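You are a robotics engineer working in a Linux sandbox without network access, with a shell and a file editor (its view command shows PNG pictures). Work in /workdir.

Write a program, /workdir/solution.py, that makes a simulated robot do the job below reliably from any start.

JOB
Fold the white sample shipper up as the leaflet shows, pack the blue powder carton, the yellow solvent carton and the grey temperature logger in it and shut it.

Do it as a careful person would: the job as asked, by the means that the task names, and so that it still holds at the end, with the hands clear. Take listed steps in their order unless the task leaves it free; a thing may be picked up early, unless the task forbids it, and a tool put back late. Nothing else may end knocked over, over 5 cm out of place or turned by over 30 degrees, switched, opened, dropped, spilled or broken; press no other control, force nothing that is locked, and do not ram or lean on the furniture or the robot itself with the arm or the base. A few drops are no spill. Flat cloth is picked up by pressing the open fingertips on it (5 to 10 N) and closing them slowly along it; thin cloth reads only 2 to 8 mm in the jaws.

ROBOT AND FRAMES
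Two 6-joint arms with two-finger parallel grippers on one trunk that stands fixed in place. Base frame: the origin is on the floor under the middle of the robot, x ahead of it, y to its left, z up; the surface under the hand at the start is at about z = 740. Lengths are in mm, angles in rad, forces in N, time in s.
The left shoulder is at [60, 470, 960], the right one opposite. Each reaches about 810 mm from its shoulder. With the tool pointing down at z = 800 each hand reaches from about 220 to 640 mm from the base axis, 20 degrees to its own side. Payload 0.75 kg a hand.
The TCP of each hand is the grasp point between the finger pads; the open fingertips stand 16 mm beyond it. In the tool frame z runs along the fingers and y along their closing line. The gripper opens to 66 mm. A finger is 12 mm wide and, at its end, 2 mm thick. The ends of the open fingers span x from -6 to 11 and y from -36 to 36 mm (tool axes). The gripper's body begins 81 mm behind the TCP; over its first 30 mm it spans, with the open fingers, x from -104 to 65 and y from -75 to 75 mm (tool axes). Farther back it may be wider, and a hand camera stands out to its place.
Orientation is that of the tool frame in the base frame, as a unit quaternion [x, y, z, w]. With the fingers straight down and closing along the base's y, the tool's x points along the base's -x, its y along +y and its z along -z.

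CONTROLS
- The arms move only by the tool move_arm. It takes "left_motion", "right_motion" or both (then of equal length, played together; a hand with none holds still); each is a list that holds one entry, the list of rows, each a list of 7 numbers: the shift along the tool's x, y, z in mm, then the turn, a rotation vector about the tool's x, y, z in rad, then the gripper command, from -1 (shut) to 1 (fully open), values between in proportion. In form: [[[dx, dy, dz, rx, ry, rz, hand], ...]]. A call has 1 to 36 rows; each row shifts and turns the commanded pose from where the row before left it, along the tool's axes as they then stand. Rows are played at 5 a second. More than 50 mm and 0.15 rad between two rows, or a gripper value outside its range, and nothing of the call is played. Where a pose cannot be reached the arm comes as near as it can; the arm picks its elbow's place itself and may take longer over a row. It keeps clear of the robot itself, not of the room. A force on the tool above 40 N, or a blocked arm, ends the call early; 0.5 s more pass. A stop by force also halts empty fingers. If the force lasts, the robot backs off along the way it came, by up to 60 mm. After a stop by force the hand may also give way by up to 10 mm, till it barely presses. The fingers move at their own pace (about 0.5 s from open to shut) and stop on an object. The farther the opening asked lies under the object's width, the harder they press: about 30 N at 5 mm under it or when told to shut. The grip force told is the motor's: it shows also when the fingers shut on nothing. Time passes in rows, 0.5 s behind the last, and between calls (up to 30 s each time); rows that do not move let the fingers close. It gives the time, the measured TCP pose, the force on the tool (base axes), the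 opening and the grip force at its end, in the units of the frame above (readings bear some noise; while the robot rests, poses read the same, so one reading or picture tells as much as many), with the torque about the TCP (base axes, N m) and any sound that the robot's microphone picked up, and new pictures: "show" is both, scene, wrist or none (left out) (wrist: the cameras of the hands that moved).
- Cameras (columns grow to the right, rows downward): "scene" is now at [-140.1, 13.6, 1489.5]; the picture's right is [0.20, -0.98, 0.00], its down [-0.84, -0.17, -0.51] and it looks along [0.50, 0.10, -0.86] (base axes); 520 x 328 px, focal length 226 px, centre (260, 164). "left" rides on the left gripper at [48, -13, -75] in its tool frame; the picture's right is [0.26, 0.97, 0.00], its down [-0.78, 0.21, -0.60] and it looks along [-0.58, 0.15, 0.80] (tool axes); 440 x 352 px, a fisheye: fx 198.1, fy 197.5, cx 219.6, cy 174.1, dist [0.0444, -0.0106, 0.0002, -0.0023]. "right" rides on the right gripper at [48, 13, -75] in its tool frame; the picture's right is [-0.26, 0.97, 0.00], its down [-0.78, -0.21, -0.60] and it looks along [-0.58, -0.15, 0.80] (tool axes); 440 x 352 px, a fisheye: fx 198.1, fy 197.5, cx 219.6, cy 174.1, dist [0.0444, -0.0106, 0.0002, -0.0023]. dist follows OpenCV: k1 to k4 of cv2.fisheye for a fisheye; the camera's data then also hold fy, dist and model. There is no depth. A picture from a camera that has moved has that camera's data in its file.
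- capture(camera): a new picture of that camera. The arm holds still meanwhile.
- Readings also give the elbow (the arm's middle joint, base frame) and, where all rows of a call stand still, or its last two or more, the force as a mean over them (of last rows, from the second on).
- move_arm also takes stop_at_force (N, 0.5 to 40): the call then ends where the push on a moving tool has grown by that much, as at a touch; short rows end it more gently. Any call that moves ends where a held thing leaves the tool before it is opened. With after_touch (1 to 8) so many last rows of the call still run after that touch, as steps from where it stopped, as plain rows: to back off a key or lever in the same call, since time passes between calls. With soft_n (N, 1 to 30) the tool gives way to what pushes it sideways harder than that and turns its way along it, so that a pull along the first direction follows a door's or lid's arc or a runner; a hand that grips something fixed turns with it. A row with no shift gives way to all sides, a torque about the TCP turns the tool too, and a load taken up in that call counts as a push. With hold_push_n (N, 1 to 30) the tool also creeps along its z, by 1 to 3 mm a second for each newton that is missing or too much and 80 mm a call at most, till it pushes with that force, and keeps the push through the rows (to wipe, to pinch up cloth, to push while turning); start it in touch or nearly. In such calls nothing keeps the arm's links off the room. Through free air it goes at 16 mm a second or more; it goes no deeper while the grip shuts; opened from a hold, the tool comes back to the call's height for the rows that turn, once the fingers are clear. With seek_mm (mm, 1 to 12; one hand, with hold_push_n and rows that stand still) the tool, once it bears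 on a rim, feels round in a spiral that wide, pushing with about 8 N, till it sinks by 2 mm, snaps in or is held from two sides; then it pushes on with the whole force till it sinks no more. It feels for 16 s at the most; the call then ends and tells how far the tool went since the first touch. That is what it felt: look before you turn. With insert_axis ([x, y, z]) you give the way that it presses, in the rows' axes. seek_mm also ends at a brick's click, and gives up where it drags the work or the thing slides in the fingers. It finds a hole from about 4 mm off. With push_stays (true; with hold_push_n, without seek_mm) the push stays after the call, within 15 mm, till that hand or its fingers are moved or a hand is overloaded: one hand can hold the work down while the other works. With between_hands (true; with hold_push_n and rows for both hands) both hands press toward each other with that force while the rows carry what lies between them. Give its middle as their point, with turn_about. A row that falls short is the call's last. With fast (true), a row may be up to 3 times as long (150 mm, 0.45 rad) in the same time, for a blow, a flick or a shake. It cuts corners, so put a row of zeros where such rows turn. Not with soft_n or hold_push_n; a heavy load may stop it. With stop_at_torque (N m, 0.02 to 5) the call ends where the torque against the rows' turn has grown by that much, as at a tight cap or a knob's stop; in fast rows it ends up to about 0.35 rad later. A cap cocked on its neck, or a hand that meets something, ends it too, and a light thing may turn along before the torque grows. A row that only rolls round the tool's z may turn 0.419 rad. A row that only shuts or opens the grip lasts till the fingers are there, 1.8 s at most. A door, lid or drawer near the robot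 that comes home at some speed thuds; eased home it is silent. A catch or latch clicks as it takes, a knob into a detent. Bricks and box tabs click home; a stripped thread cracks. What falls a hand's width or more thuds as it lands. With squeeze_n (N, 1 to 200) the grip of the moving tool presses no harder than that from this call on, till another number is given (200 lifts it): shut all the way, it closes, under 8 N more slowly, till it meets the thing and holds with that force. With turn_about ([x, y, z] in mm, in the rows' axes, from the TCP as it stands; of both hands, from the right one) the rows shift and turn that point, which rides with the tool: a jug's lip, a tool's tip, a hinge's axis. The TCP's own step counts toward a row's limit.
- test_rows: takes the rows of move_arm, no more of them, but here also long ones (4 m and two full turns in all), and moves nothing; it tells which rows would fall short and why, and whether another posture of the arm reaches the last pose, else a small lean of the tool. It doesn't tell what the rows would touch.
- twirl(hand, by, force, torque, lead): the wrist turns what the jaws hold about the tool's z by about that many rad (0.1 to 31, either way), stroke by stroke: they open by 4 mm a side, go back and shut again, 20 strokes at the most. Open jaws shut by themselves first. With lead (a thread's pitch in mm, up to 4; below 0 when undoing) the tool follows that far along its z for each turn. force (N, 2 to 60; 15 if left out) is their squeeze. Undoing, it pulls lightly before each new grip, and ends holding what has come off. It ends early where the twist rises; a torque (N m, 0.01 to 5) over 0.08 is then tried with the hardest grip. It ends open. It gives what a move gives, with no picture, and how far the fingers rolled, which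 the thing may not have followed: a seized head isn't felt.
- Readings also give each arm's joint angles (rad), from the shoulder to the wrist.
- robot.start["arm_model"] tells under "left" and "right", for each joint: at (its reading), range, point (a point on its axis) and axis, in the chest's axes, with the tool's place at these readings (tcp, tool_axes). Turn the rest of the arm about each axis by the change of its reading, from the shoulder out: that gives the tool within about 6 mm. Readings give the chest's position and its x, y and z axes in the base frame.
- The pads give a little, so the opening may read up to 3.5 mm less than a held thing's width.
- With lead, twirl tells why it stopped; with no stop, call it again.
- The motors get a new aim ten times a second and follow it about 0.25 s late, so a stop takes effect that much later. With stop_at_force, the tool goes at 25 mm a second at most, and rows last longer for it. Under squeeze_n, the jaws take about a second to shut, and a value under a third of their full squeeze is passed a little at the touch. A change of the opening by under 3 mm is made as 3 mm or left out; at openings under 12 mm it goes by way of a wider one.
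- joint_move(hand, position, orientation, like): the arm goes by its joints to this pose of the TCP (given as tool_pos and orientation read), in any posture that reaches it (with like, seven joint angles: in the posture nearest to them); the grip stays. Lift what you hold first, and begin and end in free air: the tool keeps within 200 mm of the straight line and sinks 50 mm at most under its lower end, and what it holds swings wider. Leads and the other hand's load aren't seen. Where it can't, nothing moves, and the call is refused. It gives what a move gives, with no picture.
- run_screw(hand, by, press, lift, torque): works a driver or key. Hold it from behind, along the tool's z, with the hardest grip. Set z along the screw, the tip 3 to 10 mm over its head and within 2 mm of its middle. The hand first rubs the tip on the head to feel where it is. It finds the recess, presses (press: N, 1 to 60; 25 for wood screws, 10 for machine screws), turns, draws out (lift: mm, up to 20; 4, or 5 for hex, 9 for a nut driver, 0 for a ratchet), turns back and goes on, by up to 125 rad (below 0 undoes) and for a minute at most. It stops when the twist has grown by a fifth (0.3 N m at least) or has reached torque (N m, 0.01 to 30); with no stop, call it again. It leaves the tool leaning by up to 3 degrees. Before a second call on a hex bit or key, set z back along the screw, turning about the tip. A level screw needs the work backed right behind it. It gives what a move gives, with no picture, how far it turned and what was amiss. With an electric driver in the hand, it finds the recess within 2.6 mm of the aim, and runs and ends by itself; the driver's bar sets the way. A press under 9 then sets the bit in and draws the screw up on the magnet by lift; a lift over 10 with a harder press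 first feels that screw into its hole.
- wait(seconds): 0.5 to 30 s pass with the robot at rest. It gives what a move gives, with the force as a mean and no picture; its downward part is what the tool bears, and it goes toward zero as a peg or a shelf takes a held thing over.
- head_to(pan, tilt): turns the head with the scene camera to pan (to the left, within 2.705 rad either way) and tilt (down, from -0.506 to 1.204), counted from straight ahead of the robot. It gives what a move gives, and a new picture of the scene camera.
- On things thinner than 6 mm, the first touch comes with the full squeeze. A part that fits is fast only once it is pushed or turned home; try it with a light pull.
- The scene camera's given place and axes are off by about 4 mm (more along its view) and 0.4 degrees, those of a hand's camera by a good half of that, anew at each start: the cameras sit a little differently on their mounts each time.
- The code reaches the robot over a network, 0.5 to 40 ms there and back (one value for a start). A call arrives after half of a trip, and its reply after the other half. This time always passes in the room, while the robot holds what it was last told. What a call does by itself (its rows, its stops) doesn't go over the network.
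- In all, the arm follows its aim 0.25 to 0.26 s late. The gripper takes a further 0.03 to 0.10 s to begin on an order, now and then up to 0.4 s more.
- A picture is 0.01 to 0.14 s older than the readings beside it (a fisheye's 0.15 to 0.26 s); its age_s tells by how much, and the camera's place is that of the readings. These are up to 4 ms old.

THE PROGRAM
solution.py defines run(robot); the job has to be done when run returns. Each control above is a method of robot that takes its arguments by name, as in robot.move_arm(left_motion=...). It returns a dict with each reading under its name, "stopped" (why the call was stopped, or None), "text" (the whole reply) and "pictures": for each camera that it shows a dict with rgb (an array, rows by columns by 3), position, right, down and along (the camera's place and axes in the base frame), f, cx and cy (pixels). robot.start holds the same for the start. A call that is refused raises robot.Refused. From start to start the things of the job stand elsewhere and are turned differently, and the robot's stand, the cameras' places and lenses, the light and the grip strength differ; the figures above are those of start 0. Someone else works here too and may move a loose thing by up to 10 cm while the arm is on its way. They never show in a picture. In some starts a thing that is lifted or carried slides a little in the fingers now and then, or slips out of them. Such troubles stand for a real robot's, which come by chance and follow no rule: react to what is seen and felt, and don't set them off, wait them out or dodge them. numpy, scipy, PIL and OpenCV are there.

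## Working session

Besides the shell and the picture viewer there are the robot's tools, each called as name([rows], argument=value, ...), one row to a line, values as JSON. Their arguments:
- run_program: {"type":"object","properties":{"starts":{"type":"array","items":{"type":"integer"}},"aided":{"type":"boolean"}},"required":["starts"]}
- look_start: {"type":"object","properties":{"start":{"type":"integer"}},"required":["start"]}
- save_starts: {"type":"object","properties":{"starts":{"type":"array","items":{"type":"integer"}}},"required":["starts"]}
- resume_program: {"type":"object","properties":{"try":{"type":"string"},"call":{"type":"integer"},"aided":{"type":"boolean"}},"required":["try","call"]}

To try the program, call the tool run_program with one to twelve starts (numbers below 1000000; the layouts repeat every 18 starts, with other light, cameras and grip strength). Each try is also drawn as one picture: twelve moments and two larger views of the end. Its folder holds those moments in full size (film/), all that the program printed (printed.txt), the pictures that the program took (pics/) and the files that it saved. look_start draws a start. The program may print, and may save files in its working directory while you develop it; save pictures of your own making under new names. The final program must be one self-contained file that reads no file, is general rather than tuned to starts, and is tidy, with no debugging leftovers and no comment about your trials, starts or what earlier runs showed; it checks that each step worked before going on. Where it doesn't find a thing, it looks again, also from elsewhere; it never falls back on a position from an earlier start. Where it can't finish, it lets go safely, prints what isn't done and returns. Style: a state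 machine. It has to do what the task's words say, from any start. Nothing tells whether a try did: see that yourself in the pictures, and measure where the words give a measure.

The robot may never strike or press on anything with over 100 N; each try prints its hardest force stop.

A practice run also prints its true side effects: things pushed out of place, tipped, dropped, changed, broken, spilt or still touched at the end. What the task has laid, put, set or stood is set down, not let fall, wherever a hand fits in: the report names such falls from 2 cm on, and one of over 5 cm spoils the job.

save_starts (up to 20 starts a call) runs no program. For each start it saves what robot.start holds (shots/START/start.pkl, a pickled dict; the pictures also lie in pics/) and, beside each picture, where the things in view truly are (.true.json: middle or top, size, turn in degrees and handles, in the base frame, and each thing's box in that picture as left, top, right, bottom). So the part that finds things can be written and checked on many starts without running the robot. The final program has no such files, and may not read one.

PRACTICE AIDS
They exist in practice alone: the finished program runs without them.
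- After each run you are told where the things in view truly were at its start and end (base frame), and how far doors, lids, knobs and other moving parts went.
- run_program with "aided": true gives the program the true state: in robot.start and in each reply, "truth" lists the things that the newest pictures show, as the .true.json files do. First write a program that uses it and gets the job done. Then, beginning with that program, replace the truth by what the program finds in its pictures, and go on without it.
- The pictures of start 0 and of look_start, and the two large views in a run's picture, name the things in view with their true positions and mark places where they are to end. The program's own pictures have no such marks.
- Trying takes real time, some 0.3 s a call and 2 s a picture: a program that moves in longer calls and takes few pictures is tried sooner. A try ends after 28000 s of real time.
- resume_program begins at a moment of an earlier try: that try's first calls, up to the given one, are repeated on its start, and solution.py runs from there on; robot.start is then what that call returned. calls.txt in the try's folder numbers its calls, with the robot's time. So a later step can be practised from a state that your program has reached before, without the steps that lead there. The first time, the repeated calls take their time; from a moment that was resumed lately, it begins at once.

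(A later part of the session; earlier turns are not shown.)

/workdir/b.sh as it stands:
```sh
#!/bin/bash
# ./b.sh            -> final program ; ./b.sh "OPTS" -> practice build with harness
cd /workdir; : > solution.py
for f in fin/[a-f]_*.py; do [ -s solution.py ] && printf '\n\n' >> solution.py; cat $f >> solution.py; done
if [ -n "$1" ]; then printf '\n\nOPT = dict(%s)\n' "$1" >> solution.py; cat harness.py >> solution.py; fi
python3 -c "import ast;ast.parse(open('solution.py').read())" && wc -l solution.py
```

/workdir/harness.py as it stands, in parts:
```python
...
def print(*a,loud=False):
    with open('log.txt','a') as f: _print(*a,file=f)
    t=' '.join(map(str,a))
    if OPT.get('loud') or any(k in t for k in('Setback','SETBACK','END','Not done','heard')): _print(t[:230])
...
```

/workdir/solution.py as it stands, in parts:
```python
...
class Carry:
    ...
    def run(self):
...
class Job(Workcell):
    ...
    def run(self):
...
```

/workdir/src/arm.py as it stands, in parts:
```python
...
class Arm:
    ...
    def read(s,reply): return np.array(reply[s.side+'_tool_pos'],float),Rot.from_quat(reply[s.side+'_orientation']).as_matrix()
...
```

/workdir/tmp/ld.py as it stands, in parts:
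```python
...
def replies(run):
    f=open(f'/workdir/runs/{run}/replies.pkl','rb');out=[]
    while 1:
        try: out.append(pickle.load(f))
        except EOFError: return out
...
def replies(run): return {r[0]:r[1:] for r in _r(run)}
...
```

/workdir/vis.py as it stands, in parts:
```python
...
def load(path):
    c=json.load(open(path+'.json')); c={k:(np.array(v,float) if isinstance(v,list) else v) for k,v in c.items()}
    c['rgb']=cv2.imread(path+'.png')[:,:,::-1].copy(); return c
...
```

```bash
cd /workdir && cat fin/b_vis.py
```

```text
# ---------------------------------------------------------------------------- pictures

BRIGHT, DIM, DARK = 2, 1, 0
MAP_STEP = 4.0
MAP_X, MAP_Y = np.arange(40, 960, MAP_STEP), np.arange(-640, 760, MAP_STEP)
MAP_POINTS = np.stack([*np.meshgrid(MAP_X, MAP_Y, indexing='ij'), np.full((len(MAP_X), len(MAP_Y)), TABLE)], -1)


def sample(image, pixels):
    """Bilinear lookup at (column, row) positions; zero outside the image."""
    flat = pixels.reshape(len(pixels), -1, 2).astype(np.float32)
    return cv2.remap(image, flat[..., 0], flat[..., 1], cv2.INTER_LINEAR).reshape(pixels.shape[:-1] + image.shape[2:])


def map_pixels(points):
    return (points[..., 1::-1] - [MAP_Y[0], MAP_X[0]]) / MAP_STEP


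def ramp(values, low, high):
    return np.clip((values - low) / (high - low), 0, 1).astype(np.float32)


def picture_pose(picture):
    axes = np.array([picture['right'], picture['down'], picture['along']], float).T
    return Pose(picture['position'], Rotation.from_matrix(axes).as_matrix())


class View:
    """One picture, with soft masks for the teal table, white card, grey things, and blue and yellow print.

    `brink` is the x of the table's front edge; nearer things are seen against the floor or the robot.
    """

    def __init__(self, camera, picture, mount, brink):
        self.camera, self.brink = camera, brink
        self.focal = np.array([picture['f'], picture.get('fy', picture['f'])])
        self.centre = np.array([picture['cx'], picture['cy']]) - (0 if 'dist' in picture else 0.5)
        self.fisheye = picture.get('dist')
        self.read = self.pose = picture_pose(picture)
        self.joints = None if mount is None else inverse(camera, self.read @ mount.inverse())
        self.jitter = np.zeros(6)
        self.rgb = np.asarray(picture['rgb'], np.float32)
        self.light = self.rgb @ np.float32([0.6, 0.2, 0.2])
        self._classify()

    def _classify(self):
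        smooth = cv2.GaussianBlur(self.rgb, (0, 0), 0.5 if self.fisheye is None else 1.0) + 4
        red, green, blue = np.moveaxis(smooth, -1, 0)
        cyan, cold = np.log(green / red), np.log(blue / green)
        likely = (cyan > 0.17) & (cyan < 0.9) & (abs(cold) < 0.25) & (green > 50)
        on_work_area = self.project(MAP_POINTS[60:140, 95:280].reshape(-1, 3)).round().astype(int)
        on_work_area = on_work_area[((on_work_area >= 0) & (on_work_area < red.shape[::-1])).all(1)]
        area = np.zeros(red.shape, np.uint8)
        area[on_work_area[:, 1], on_work_area[:, 0]] = 1
        likely &= cv2.dilate(area, np.ones((5, 5), np.uint8)) > 0
        if likely.sum() < 300:
            self.table = self.card = self.grey = self.blue = self.yellow = np.zeros(red.shape, np.float32)
            return
        likely &= green > 0.65 * np.percentile(green[likely], 80)
        colour = np.median(smooth[likely], axis=0)
        tint = np.log(colour[1] / colour[0])
        cyan, cold = cyan / tint, cold - np.log(colour[2] / colour[1])
        cold *= 1 + 1.5 * ramp(blue, 225, 255) * (cold > 0)
        self.blue = ramp(cold, 0.12, 0.25) * ramp(blue / colour[2], 0.5, 0.7)
        self.yellow = ramp(-cold, 0.25, 0.5) * ramp(red / colour[0], 0.8, 1.2)
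        self.table = ramp(cyan, 0.5, 0.8) * ramp(abs(cold), 0.2, 0.1) * ramp(green / colour[1], 0.4, 0.55)
        self.card = ramp(cyan, 0.7, 0.45) * ramp(red / colour[0], 1.1, 1.4)
        self.grey = ramp(cyan, 0.7, 0.45) * ramp(red / colour[0], 0.85, 1.15)

    def project(self, points):
        local = (points - self.pose.p) @ self.pose.R
        across = np.hypot(local[..., 0], local[..., 1]) + 1e-9
        angle = np.minimum(np.arctan2(across, local[..., 2]), 1.45)
        if self.fisheye is None:
            radius = np.tan(angle)
        else:
            radius = angle * np.polyval([*self.fisheye[::-1], 1], angle ** 2)
        return self.centre + self.focal * local[..., :2] * (radius / across)[..., None]

    def from_above(self, mask):
        """A mask laid out on the table's plane."""
        return sample(mask, self.project(MAP_POINTS))

    def shadow(self, points, height=TABLE):
        """Where points appear to lie on a level plane."""
        rays = points - self.pose.p
        return self.pose.p + rays * (height - self.pose.p[2]) / np.minimum(rays[..., 2:], -1)


def face_light(frame, eye):
    """How bright the face of a panel that the eye sees should be, and whether that is its inner face."""
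    inner = (eye - frame.p) @ frame.R[:, 2] > 0
    rising = frame.R[2, 2] if inner else -frame.R[2, 2]
    return (BRIGHT if rising > 0.5 else DIM if inner and rising > -0.35 else DARK), inner


def first_hit(body, frames, eye, points):
    """Along the rays through the points: how far the first panel lies (1 at the point), and its light."""
    depth, light = np.full(len(points), np.inf), np.full(len(points), DARK)
    for panel, (mask, corner) in body.stencils.items():
        shade, inner = face_light(frames[panel], eye)
        origin, rays = frames[panel].inverse() @ eye, (points - eye) @ frames[panel].R
        reach = (body.thickness * inner - origin[2]) / np.where(abs(rays[:, 2]) < 1e-6, 1e-6, rays[:, 2])
        spots = np.clip(origin[:2] + rays[:, :2] * reach[:, None] - corner, -9, 999)
        hit = (sample(mask, spots) > 0.3) & (reach > 0) & (reach < depth)
        depth[hit], light[hit] = reach[hit], shade
    return depth, light


class Outline:
    """Points on a body's visible edges in a view, each with the way from bright to dark in the picture."""

    def __init__(self, view, body, changes=None):
        frames, eye = body.frames(changes), view.pose.p
        parts = []
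        for index, (panel, (rim, ways, cut)) in enumerate(body.rims.items()):
            frame = frames[panel]
            shade, inner = face_light(frame, eye)
            near, far = (frame @ (rim + UP * body.thickness * top) for top in (inner, not inner))
            parts.append((near, far, ways @ frame.R.T, np.cross(ways, UP) @ frame.R.T, cut,
                          np.full(len(rim), shade), np.full(len(rim), index)))
        near, far, ways, outs, cut, shade, panels = (np.concatenate(column) for column in zip(*parts))
        sideways = unit(np.cross(near - eye, ways))
        sideways *= np.sign((sideways * outs).sum(1))[:, None]
        pixel = np.linalg.norm(near - eye, axis=1) / view.focal[0]
        rim_width = np.maximum(((far - near) * sideways).sum(1), 0) / pixel
        step = sideways * pixel[:, None]
        seen = first_hit(body, frames, eye, near - outs)[0] > 0.99
        depth, inside = first_hit(body, frames, eye, near - 2 * step)
        seen &= np.isfinite(depth) & (depth > 0.95) & (inside >= shade) & (pixel > 0.2)
        depth, outside = first_hit(body, frames, eye, near + (rim_width[:, None] + 2) * step)
        seen &= depth > 0.97
        free = np.isinf(depth)
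        falling = (shade > DARK) & ((outside == DARK) | (cut & (rim_width > 2)))
        rising = (shade == DARK) & (outside == BRIGHT) & cut
        points = near + step * (rim_width * rising)[:, None]
        pixels = view.project(points)
        along = unit(view.project(points + ways) - pixels)
        across = np.stack([along[:, 1], -along[:, 0]], 1)
        across *= (np.sign(((view.project(points + step) - pixels) * across).sum(1)) * (1 - 2 * rising))[:, None]
        keep = seen & (falling | rising) & ((pixels > 3) & (pixels < np.array(view.rgb.shape[1::-1]) - 4)).all(1)
        self.points, self.pixels, self.across, self.panels = points[keep], pixels[keep], across[keep], panels[keep]
        self.free, self.rim_width = free[keep], rim_width[keep]
        self.over_brink = view.shadow(self.points)[:, 0] < view.brink + 12

    def backdrop(self, view, pixels):
        """How much the pixels that belong to each point look like what lies behind the body there."""
        return np.where(self.over_brink[:, None], 1 - sample(view.card, pixels), sample(view.table, pixels))

    def find_edges(self, view, reach):
        """How far from each point the bright card ends, and where such an edge shows at all."""
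        steps = np.arange(-reach - 3, reach + 3.1, 0.5)
        line = self.pixels[:, None] + steps[:, None] * self.across[:, None]
        along = self.across[:, None, ::-1] * [1, -1]
        before, light, after = (sample(view.light, line + shift * along) for shift in (-1, 0, 1))
        light = (before + 2 * light + after) / 4
        drop, sideways = light[:, 4:-8] - light[:, 8:-4], abs(before - after)[:, 6:-6]
        beyond = self.backdrop(view, line[:, 6:-6] + (self.rim_width[:, None, None] + 2.5) * self.across[:, None])
        valid = np.where(self.free[:, None], beyond > 0.5, reach <= 3) & (sample(view.card, line[:, 3:-9]) > 0.5)
        merit = drop * valid * (drop > 2 * sideways) * (1 - 0.5 * (steps[6:-6] / (reach + 1)) ** 2)
        best = np.clip(merit.argmax(1), 1, merit.shape[1] - 2)
        rows = np.arange(len(best))
        before, peak, after = (drop[rows, best + k] for k in (-1, 0, 1))
        found = (merit[rows, best] > 15) & (peak >= 0.9 * np.maximum(before, after))
        fine = np.clip(0.5 * (before - after) / np.minimum(before - 2 * peak + after, -1e-3), -1, 1)
        return steps[6:-6][best] + 0.5 * fine, found

    def agreement(self, view):
        """Counts of free edge points with card inside and none outside, and with table on both sides."""
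        if not self.free.any():
            return 0.0, 0.0
        gap = 1.5 if view.fisheye is None else 4
        inner, outer = self.pixels - gap * self.across, self.pixels + (gap + self.rim_width[:, None]) * self.across
        return (sample(view.card, inner) @ (self.backdrop(view, outer[:, None])[:, 0] * self.free),
                sample(view.table, inner) @ (sample(view.table, outer) * self.free))


class Eyes:
    """Fits bodies to pictures, and learns how the joints and cameras are off their readings.

    The errors of a camera are six joint offsets, its shift and turn on the mount, and the
    number of pixels by which bright card bleeds over an edge.
    """

    HAND_DOUBT = [1.2, 1.2, 1.2, 1.8, 1.8, 1.8, 1.5, 1.5, 3.0, 0.25, 0.25, 0.25, 0.4]
    SCENE_DOUBT = [1e-3] * 6 + [4, 4, 6, 0.4, 0.4, 0.4, 0.3]
    JITTER = np.array([0.5, 0.5, 0.5, 0.12, 0.12, 0.12])
    BLOCKS = {'left': slice(0, 13), 'right': slice(13, 26), 'scene': slice(26, 39)}

    def __init__(self, start):
        self.errors, self.brink = np.zeros(39), 0.0
        self.cov = np.diag(np.square(2 * self.HAND_DOUBT + self.SCENE_DOUBT))
        self.mounts = {side: read_tool(start, side).inverse() @ picture_pose(start['pictures'][side]) for side in SIGN}

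    def joint_offsets(self, side):
        return self.errors[self.BLOCKS[side]][:6].copy()

    def view(self, camera, picture):
        view = View(camera, picture, self.mounts.get(camera), self.brink)
        self._place(view, self.errors)
        return view

    def _place(self, view, errors):
        """Set the view's pose, and give the camera's twist for each error and each jitter."""
        own, pose, twists = errors[self.BLOCKS[view.camera]], view.read, np.zeros((18, 6))
        if view.joints is not None:
            tool, axes, origins = chain(view.camera, view.joints + own[:6])
            pose = tool @ self.mounts[view.camera]
            twists[:6] = np.hstack([np.cross(origins, axes), axes]) * RAD
        pose = pose @ Pose(own[6:9], rot(own[9:12]))
        view.pose = Pose(pose.p + view.jitter[:3], rot(view.jitter[3:]) @ pose.R)
        for first, axes in ((6, pose.R.T), (12, np.eye(3))):
            twists[first:first + 3, :3] = axes
            twists[first + 3:first + 6] = np.hstack([np.cross(view.pose.p, axes), axes]) * RAD
        return twists

    @staticmethod
    def _body_slopes(body, wrenches, panels):
        """How the outline's points move outward with each entry of the body's state."""
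        frames = body.frames()
        turn = lambda point, axis: wrenches @ np.r_[np.cross(point, axis), axis] * RAD
        slopes = [wrenches[:, 0], wrenches[:, 1], turn(body.pose.p, UP)]
        for hinge in body.hinges:
            point, axis = body.crease(hinge)
            carried = np.array([body.carries(hinge, panel) for panel in body.panels])
            slopes.append(turn(frames[hinge] @ point, frames[hinge].R @ axis) * carried[panels])
        return np.stack(slopes, 1)

    def fit(self, body, views, reaches=(10, 6, 3, 2, 2), learn=False):
        """Adjust the body's state to the edges in the views, and count the edge points that match.

        With `learn`, the errors of joints and cameras found on the way are kept.
        """
        keys, size = list(body.state), len(body.state)
        prior = np.r_[self.errors, [body[key] for key in keys], np.zeros(6 * len(views))]
        guess = np.r_[prior[:39 + size], np.ravel([view.jitter for view in views])]
        stiffness = np.diag(np.r_[np.ones(39), list(body.doubt.values()), np.tile(self.JITTER, len(views))] ** -2.0)
        stiffness[:39, :39] = np.linalg.inv(self.cov)
        for reach in reaches:
            rows, misses, noise, spread = [np.zeros((0, len(guess)))], [[]], [[]], [[]]
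            for number, view in enumerate(views):
                twists = self._place(view, guess)
                outline = Outline(view, body)
                if not len(outline.points):
                    continue
                pixels = max(1.5, reach / 2) if view.fisheye is None else reach
                offsets, found = outline.find_edges(view, pixels)
                points, across = outline.points[found], outline.across[found]
                slope = np.stack([((view.project(points + step) - outline.pixels[found]) * across).sum(1)
                                  for step in np.eye(3) * 0.1], 1) / 0.1
                wrenches = np.hstack([slope, np.cross(points, slope)])
                block, own = self.BLOCKS[view.camera], 39 + size + 6 * number
                row = np.zeros((len(points), len(guess)))
                row[:, block] = np.c_[-wrenches @ twists[:12].T, np.ones(len(points))]
                row[:, 39:39 + size] = self._body_slopes(body, wrenches, outline.panels[found])
                row[:, own:own + 6] = -wrenches @ twists[12:].T
                rows.append(row)
                misses.append(offsets[found] - guess[block][12])
                noise.append(np.hypot(0.6, 0.8 * np.linalg.norm(slope, axis=1)))
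                spread.append(np.full(len(points), pixels / 4))
            rows, misses, noise, spread = (np.concatenate(part) for part in (rows, misses, noise, spread))
            step = np.zeros(len(guess))
            for tolerance in (3, 1.5, 1, 1):
                weight = 1 / (1 + ((misses - rows @ step) / (tolerance * np.maximum(spread, noise / 2))) ** 2) / noise ** 2
                normal = stiffness + rows.T @ (rows * weight[:, None])
                step = np.linalg.solve(normal, rows.T @ (weight * misses) + stiffness @ (prior - guess))
            guess += step
            body.state.update(zip(keys, guess[39:]))
            for view, jitter in zip(views, guess[39 + size:].reshape(-1, 6)):
                view.jitter = jitter.copy()
        cov = np.linalg.inv(normal)
        body.doubt.update(zip(keys, np.sqrt(np.diag(cov)[39:])))
        for view in views:
            self._place(view, guess)
        if learn:
            self.errors, self.cov = guess[:39], cov[:39, :39]
        return int((abs(misses - rows @ step) < noise).sum())

    def learn_height(self, side, slopes, miss):
        """Take in that a fingertip which touches a known surface reads `miss` too low."""
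        row = np.zeros(39)
        row[self.BLOCKS[side]][:6] = slopes
        gain = self.cov @ row / (row @ self.cov @ row + 0.7 ** 2)
        self.errors = self.errors + gain * miss
        self.cov = self.cov - np.outer(gain, row @ self.cov)


def search(view, body, yaws, shifts):
    """Score the body's silhouette for these yaws and shifts on the table; best (score, x, y, yaw) first."""
    card, table = (cv2.GaussianBlur(view.from_above(mask), (0, 0), 0.8) for mask in (view.card, view.table))
    results = []
    for yaw in yaws:
        outline = Outline(view, body, {'yaw': yaw})
        chosen = np.flatnonzero(outline.free)[::2]
        if len(chosen) < 5:
            continue
        spots = view.shadow(outline.points[chosen])
        ahead = np.stack([((view.project(spots + step) - outline.pixels[chosen]) * outline.across[chosen]).sum(1)
                          for step in np.eye(3)], 1) * [1, 1, 0]
        inner, outer = (map_pixels(spots + way * 8 * unit(ahead)) + shifts[:, None, ::-1] / MAP_STEP for way in (-1, 1))
        scores = (sample(card, inner) * sample(table, outer) - 0.7 * sample(table, inner)).sum(1)
        results.append((scores.max(), *(shifts[scores.argmax()] + [body['x'], body['y']]), yaw))
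    return sorted(results, reverse=True)


def align(view, body):
    """Shift a hand camera's view so that it roughly agrees with the body; tell whether it shows the body."""
    found = search(view, body, body['yaw'] + np.arange(-8, 9, 2), grid(48, 4))
    if not found or found[0][0] < 12:
        return False
    _, x, y, yaw = found[0]
    moved = body.pose @ (on_table(x, y, yaw).inverse() @ view.pose.p)
    view.jitter = np.r_[moved - view.pose.p, 0, 0, body['yaw'] - yaw]
    return True


def grid(reach, step):
    line = np.arange(-reach, reach + 0.1, step)
    return np.array(list(itertools.product(line, line)))


def mask_of(points, margin=0):
    """The convex hull of points as a mask on the map of the table, grown by a margin."""
    mask = np.zeros(MAP_POINTS.shape[:2], np.uint8)
    hull = cv2.convexHull(map_pixels(points).round().astype(np.int32))
    cv2.fillConvexPoly(mask, hull, 1)
    cv2.polylines(mask, [hull], True, 1, 1 + 2 * round(margin / MAP_STEP))
    return mask > 0


def footprint(view, body, margin):
    """The part of the table's map that a body hides."""
    frames = body.frames()
    solids = [frames[panel] @ np.vstack([rim, rim + UP * body.thickness]) for panel, (rim, _, _) in body.rims.items()]
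    return np.any([mask_of(view.shadow(points), margin) for points in solids], 0)


def blobs(mask):
    """The connected parts of a mask, largest first."""
    count, labels, stats, _ = cv2.connectedComponentsWithStats(mask.astype(np.uint8))
    return [labels == k for k in sorted(range(1, count), key=lambda k: -stats[k, 4])[:12]]


def grown(mask, cells):
    return cv2.dilate(mask.astype(np.uint8), np.ones((2 * cells + 1,) * 2, np.uint8)) > 0


class Table:
    """The table top as the scene camera shows it, and what stands at its back."""

    def __init__(self, view, blank):
        covered = footprint(view, blank, 8)
        teal = view.from_above(view.table) > 0.7
        top = blobs(grown(~grown(~teal, 2), 2) | covered)[0]
        self.edge = cv2.convexHull(MAP_POINTS[top & ~covered][:, :2].astype(np.float32))
        self.front = self.edge[:, 0, 0].min()
        white = (view.from_above(view.card) > 0.5) & ~covered & (MAP_POINTS[..., 0] > 480)
        standing = sum((blob for blob in blobs(white) if blob.sum() > 500), np.zeros_like(white)) > 0
        foot = MAP_POINTS[standing & grown(top, 2)][::3]
        self.back = foot[abs(foot[:, 1] - 50) < 250, 0].min(initial=self.front + 420)
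        self.wall = (foot[:, None] + np.outer(np.arange(0, 300, 30), [0.15, 0, 1])).reshape(-1, 3)

    def margin(self, point):
        """How far inside the table's visible edge a point lies."""
        return cv2.pointPolygonTest(self.edge, (float(point[0]), float(point[1])), True)


def item_colour(view, name):
    return {'blue carton': view.blue, 'yellow carton': view.yellow}.get(name, view.card)


def closed(image, size):
    return cv2.morphologyEx(image, cv2.MORPH_CLOSE, cv2.getStructuringElement(cv2.MORPH_ELLIPSE, (size, size)))


def item_evidence(view, item, points, tray):
    """How much these points speak for or against an item. In the tray, only colour or print tell it from card."""
    own, pixels = item_colour(view, item.name), view.project(points)
    others = sum(colour for colour in (view.blue, view.yellow) if colour is not own)
    if tray is None:
        return closed(sample(np.maximum(own, 0.8 * view.grey * (1 - others)) - view.table - others, pixels), 9)
    if item.name == 'logger':
        paper = closed(view.light, 7)
        floor = (abs(tray.inverse() @ points - [0, 3, 0])[..., :2] < [76, 46]).all(-1)
        marks = sample(ramp(1 - view.light / (paper + 10), 0.12, 0.22) * closed(view.grey, 7), pixels) * floor
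    else:
        marks = sample(own, pixels)
    return 1.3 * closed(marks, 17) - 2 * closed(sample(others, pixels), 17) - 0.3


def match_item(view, item, reach, tray=None):
    """Set the item to its best place within reach of its present one; give the share of it that shows."""
    step, half = 1.5, 70 + reach
    line = np.arange(-half, half + 0.1, step)
    middle = item.pose @ (UP * item.thickness)
    evidence = item_evidence(view, item, middle + np.stack([*np.meshgrid(line, line), np.zeros((len(line),) * 2)], -1), tray)
    outline = np.array([(x, y, 0) for x, y in item.panels['base'][3]])
    results = []
    for yaw in np.arange(0, 180, 3):
        top, bottom = (view.shadow(on_table(item['x'], item['y'], yaw) @ (outline + UP * z), middle[2])
                       for z in (item.thickness, 0))
        template = np.zeros((len(line) - 2 * int(reach / step),) * 2, np.float32)
        for corners, weight in ((np.vstack([top, bottom]), 0.3), (top, 1.0)):
            spots = ((corners - middle)[:, :2] / step + (len(template) - 1) / 2) * 8
            cv2.fillConvexPoly(template, cv2.convexHull(spots.astype(np.int32)), weight, shift=3)
        scores = cv2.GaussianBlur(cv2.matchTemplate(evidence, template, cv2.TM_CCORR), (0, 0), 1)
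        _, score, _, place = cv2.minMaxLoc(scores)
        results.append((score, *((np.array(place) - (len(scores) - 1) / 2) * step), yaw, score / template.sum()))
    results = np.array(results)
    results[:, 0] += np.roll(results[:, 0], 1) + np.roll(results[:, 0], -1)
    _, dx, dy, yaw, share = results[results[:, 0].argmax()]
    item.state.update(x=item['x'] + dx, y=item['y'] + dy, yaw=yaw)
    return share


def find_item(view, item, table, others):
    """Look for an item anywhere on the table, but not where other bodies are; tell whether it was found."""
    mask = view.from_above(item_colour(view, item.name)) > 0.4
    if item.name == 'logger':
        mask &= ~grown(view.from_above(np.maximum(view.blue, view.yellow)) > 0.4, 4)
        mask &= ~np.any([footprint(view, body, 6) for body in others], 0)
    teal = view.from_above(view.table)
    best = (0.12, None)
    for blob in blobs(grown(mask, 1)):
        middle = MAP_POINTS[blob].mean(0)
        if 40 < blob.sum() < 600 and table.margin(middle) > -70 and middle[0] < table.back + 40:
            item.state.update(zip('xy', view.shadow(middle, TABLE + item.thickness)))
            share = match_item(view, item, 24)
            surround = teal[footprint(view, item, 28) & ~footprint(view, item, 16)].mean()
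            if share > 0.3 and all(np.linalg.norm(item.pose.p - other.pose.p) > 26 for other in others):
                best = max(best, (share * surround, dict(item.state)), key=lambda entry: entry[0])
    item.state.update(best[1] or {})
    return best[1] is not None
```

```bash
cd /workdir; ls tmp | grep -i -E 'leaf'; ls pics | head; awk 'length>120' fin/*.py | wc -l
```

```text
10
```

```bash
cd /workdir && cat > tmp/moved.py <<'E'
import pickle,glob,sys,re,numpy as np
N={'grey temperature logger':'log','blue powder carton':'blu','yellow solvent carton':'yel','white sample shipper':'box'}
for d in sorted(sum((glob.glob('runs/'+g) for g in sys.argv[1:]),[])):
    try: f=open(d+'/replies.pkl','rb');log=open(d+'/log.txt').read()
    except: continue
    st=[(int(a),b) for a,b in re.findall(r'== (\d+) (\w+)',log)]
    if not st or st[0][0]>0: continue
    last={};out=[];held=-1;touch=-1
    while 1:
        try: n,name,w,kw,r,t=pickle.load(f)
        except EOFError: break
        if name=='move_arm' and w in('clear','pack.put_in') and max(r['left_finger_force'],r['right_finger_force'])>5: held=n
        if name=='move_arm' and min(r['left_tool_pos'][2],r['right_tool_pos'][2])<790: touch=n
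        for x in t or []:
            k=N.get(x['name'])
            if not k: continue
            p=np.array(x['centre'])
            if k in last and np.linalg.norm(p-last[k][1])>12 and (held if k!='box' else touch)<=last[k][0]-(k=='box') and not(k!='box' and p[1]>-100 and [b for a,b in st if a<n][-1] in('PACK','SHUT','CHECK') and last[k][1][1]>-100):
                out.append(f"{k}@{n}{[b for a,b in st if a<n][-1]} {last[k][1][:2].round().astype(int).tolist()}->{p[:2].round().astype(int).tolist()}")
            last[k]=(n,p)
    print(d[5:],*out)
E
python3 tmp/moved.py '05*' '06*' '07*' | awk '{if(NF>1)print; else c++} END{print c" none"}' | cut -c1-200
```

```text
050_start29 blu@204PACK [307, -249]->[330, -31] yel@210PACK [487, -245]->[376, -31] log@216PACK [397, -247]->[426, -34]
053_start10 blu@209PACK [350, -248]->[330, -26] yel@215PACK [424, -246]->[371, -30] log@221PACK [503, -242]->[421, -32]
053_start12 blu@269PACK [402, -250]->[332, -25] yel@275PACK [312, -243]->[376, -28] log@281PACK [492, -252]->[421, -35]
053_start16 box@167FRONT_WALL [384, 22]->[384, 23]
053_start20 box@158FRONT_WALL [385, 27]->[386, 27] blu@207PACK [351, -355]->[340, -27] yel@213PACK [317, -247]->[386, -28] log@219PACK [408, -243]->[432, -31]
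053_start23 blu@228PACK [380, -248]->[329, -28] yel@234PACK [302, -246]->[375, -27] log@240PACK [455, -244]->[421, -32]
053_start24 box@140FRONT_WALL [385, 27]->[385, 28] blu@189PACK [492, -241]->[337, -26] yel@195PACK [405, -245]->[383, -25] log@201PACK [312, -242]->[430, -24]
053_start25 blu@208PACK [311, -244]->[338, -26] yel@214PACK [403, -244]->[384, -21] log@220PACK [491, -243]->[433, -25]
053_start27 blu@232PACK [313, -240]->[338, -23] yel@238PACK [408, -240]->[383, -21] log@244PACK [495, -239]->[431, -27]
053_start32 blu@219PACK [309, -244]->[334, -22] yel@225PACK [400, -242]->[380, -26] log@231PACK [489, -245]->[431, -26]
061_start107 box@309FRONT_WALL [373, 39]->[363, 58]
061_start108 box@168FRONT_WALL [379, 16]->[379, 18] box@185FRONT_WALL [380, 17]->[371, 36] box@209FRONT_WALL [374, 35]->[363, 54] box@239FRONT_WALL [378, 33]->[368, 52] box@269FRONT_WALL [375, 30]->[3
061_start109 box@293FRONT_WALL [369, 48]->[360, 66] box@323FRONT_WALL [372, 42]->[364, 60]
061_start116 box@215FRONT_WALL [378, 20]->[379, 22]
061_start119 box@212FRONT_WALL [366, 41]->[359, 61] box@258FRONT_WALL [374, 35]->[365, 55] box@282FRONT_WALL [367, 53]->[359, 71]
061_start121 yel@32CLEAR [357, -33]->[390, 35]
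068_start125 blu@14CLEAR [241, -142]->[251, -202] blu@15CLEAR [251, -202]->[256, -234]
068_start142 box@184FRONT_WALL [383, 27]->[382, 29]
068_start143 box@153FRONT_WALL [377, 24]->[377, 23]
068_start144 box@176FRONT_WALL [379, 16]->[378, 19]
068_start145 blu@231PACK [309, -240]->[332, -160]
070_start162 box@203FRONT_WALL [381, 14]->[383, 16]
070_start165 box@159FRONT_WALL [384, 32]->[384, 30] box@193FRONT_WALL [387, 26]->[378, 48] box@234FRONT_WALL [383, 45]->[374, 62] box@236FRONT_WALL [374, 62]->[383, 43] box@260FRONT_WALL [384, 40]->[3
070_start167 blu@20CLEAR [387, -49]->[429, -1]
070_start168 box@157FRONT_WALL [381, 27]->[383, 28]
070_start169 log@26CLEAR [392, -76]->[338, -59]
070_start170 box@175FRONT_WALL [376, 26]->[375, 25]
070_start171 box@154FRONT_WALL [382, 31]->[380, 31]
076_start177 box@188FRONT_WALL [381, 22]->[381, 22]
076_start178 log@18CLEAR [503, -178]->[494, -187] box@158FRONT_WALL [387, 24]->[388, 25]
076_start179 yel@20CLEAR [456, -21]->[525, -41]
076_start180 yel@24CLEAR [312, 22]->[382, 5] yel@25CLEAR [382, 5]->[401, 0] box@182FRONT_WALL [384, 20]->[386, 22]
076_start183 box@178FRONT_WALL [382, 28]->[382, 28]
076_start184 log@14CLEAR [314, -95]->[375, -118]
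076_start186 box@149FRONT_WALL [383, 26]->[384, 27]
076_start188 box@195FRONT_WALL [378, 24]->[376, 24]
27 none
```

```bash
cd /workdir
awk 'length>120{print FILENAME":"FNR": "$0}' fin/*.py; python3 -m pyflakes solution.py 2>&1 | head; python3 - <<'E'
import re,subprocess
subprocess.run('./b.sh')
s=open('solution.py').read()
for n in set(re.findall(r'def (\w+)',s))|set(re.findall(r'^\s*([A-Z_]{2,})\b',s,re.M))|set(re.findall(r'\b([A-Z_]{3,})\b',s)):
    if len(re.findall(r'\b'+n+r'\b',s))<2 and not n.startswith('__'): print('unused?',n)
E
```

```text
fin/b_vis.py:264:                 weight = 1 / (1 + ((misses - rows @ step) / (tolerance * np.maximum(spread, noise / 2))) ** 2) / noise ** 2
fin/b_vis.py:396:     evidence = item_evidence(view, item, middle + np.stack([*np.meshgrid(line, line), np.zeros((len(line),) * 2)], -1), tray)
fin/c_arm.py:125:         masses = ((1, origins[1:3].mean(0), 0.8), (2, origins[2:4].mean(0), 0.7), (5, origins[3] + tool.R[:, 2] * 70, 0.9))
fin/c_arm.py:267:         rows = [[*(-5 * tool.R[2]).tolist(), 0, 0, 0, -1]] * int(np.clip((tool.p[2] - TABLE - 20) / 5, 1, ROWS_PER_CALL))
fin/d_cell.py:183:         detours = [[], [goal.shifted(60 * UP)], [start.shifted(60 * UP)], [start.shifted(60 * UP), goal.shifted(60 * UP)],
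fin/e_ops.py:79:             path.line(self.behind(angle), force=self.force(angle, 0, np.interp(angle, (rest, top), (0, self.push(angle)))))
fin/e_ops.py:185:             path = self.arm.path().grip(0).line(self.finger(self.INSIDE, height, self.THICKNESS), 2, self.arm.force * UP / 2)
fin/e_ops.py:203:         self.rig.play(self.arm.path().grip(16, 2).line(self.finger(self.INSIDE + 3, self.LOW + 2, 16), 4), squeeze_n=200)
fin/f_job.py:341:         for pinch, top, wall, station in ((self.wing(1), 153, 52, (385, 10, 32)), (self.wing(-1), 153, 52, (385, 18, -40)),
fin/f_job.py:412:         rig.play(right.path().line(across_rim(12, 56)).line(across_rim(12, RIM_Z - 2), 4).press(-14 * UP), squeeze_n=200)
python3.13: No module named pyflakes
2097 solution.py
unused? TM_CCORR
unused? MORPH_ELLIPSE
unused? rx
unused? INTER_LINEAR
unused? MORPH_CLOSE
```

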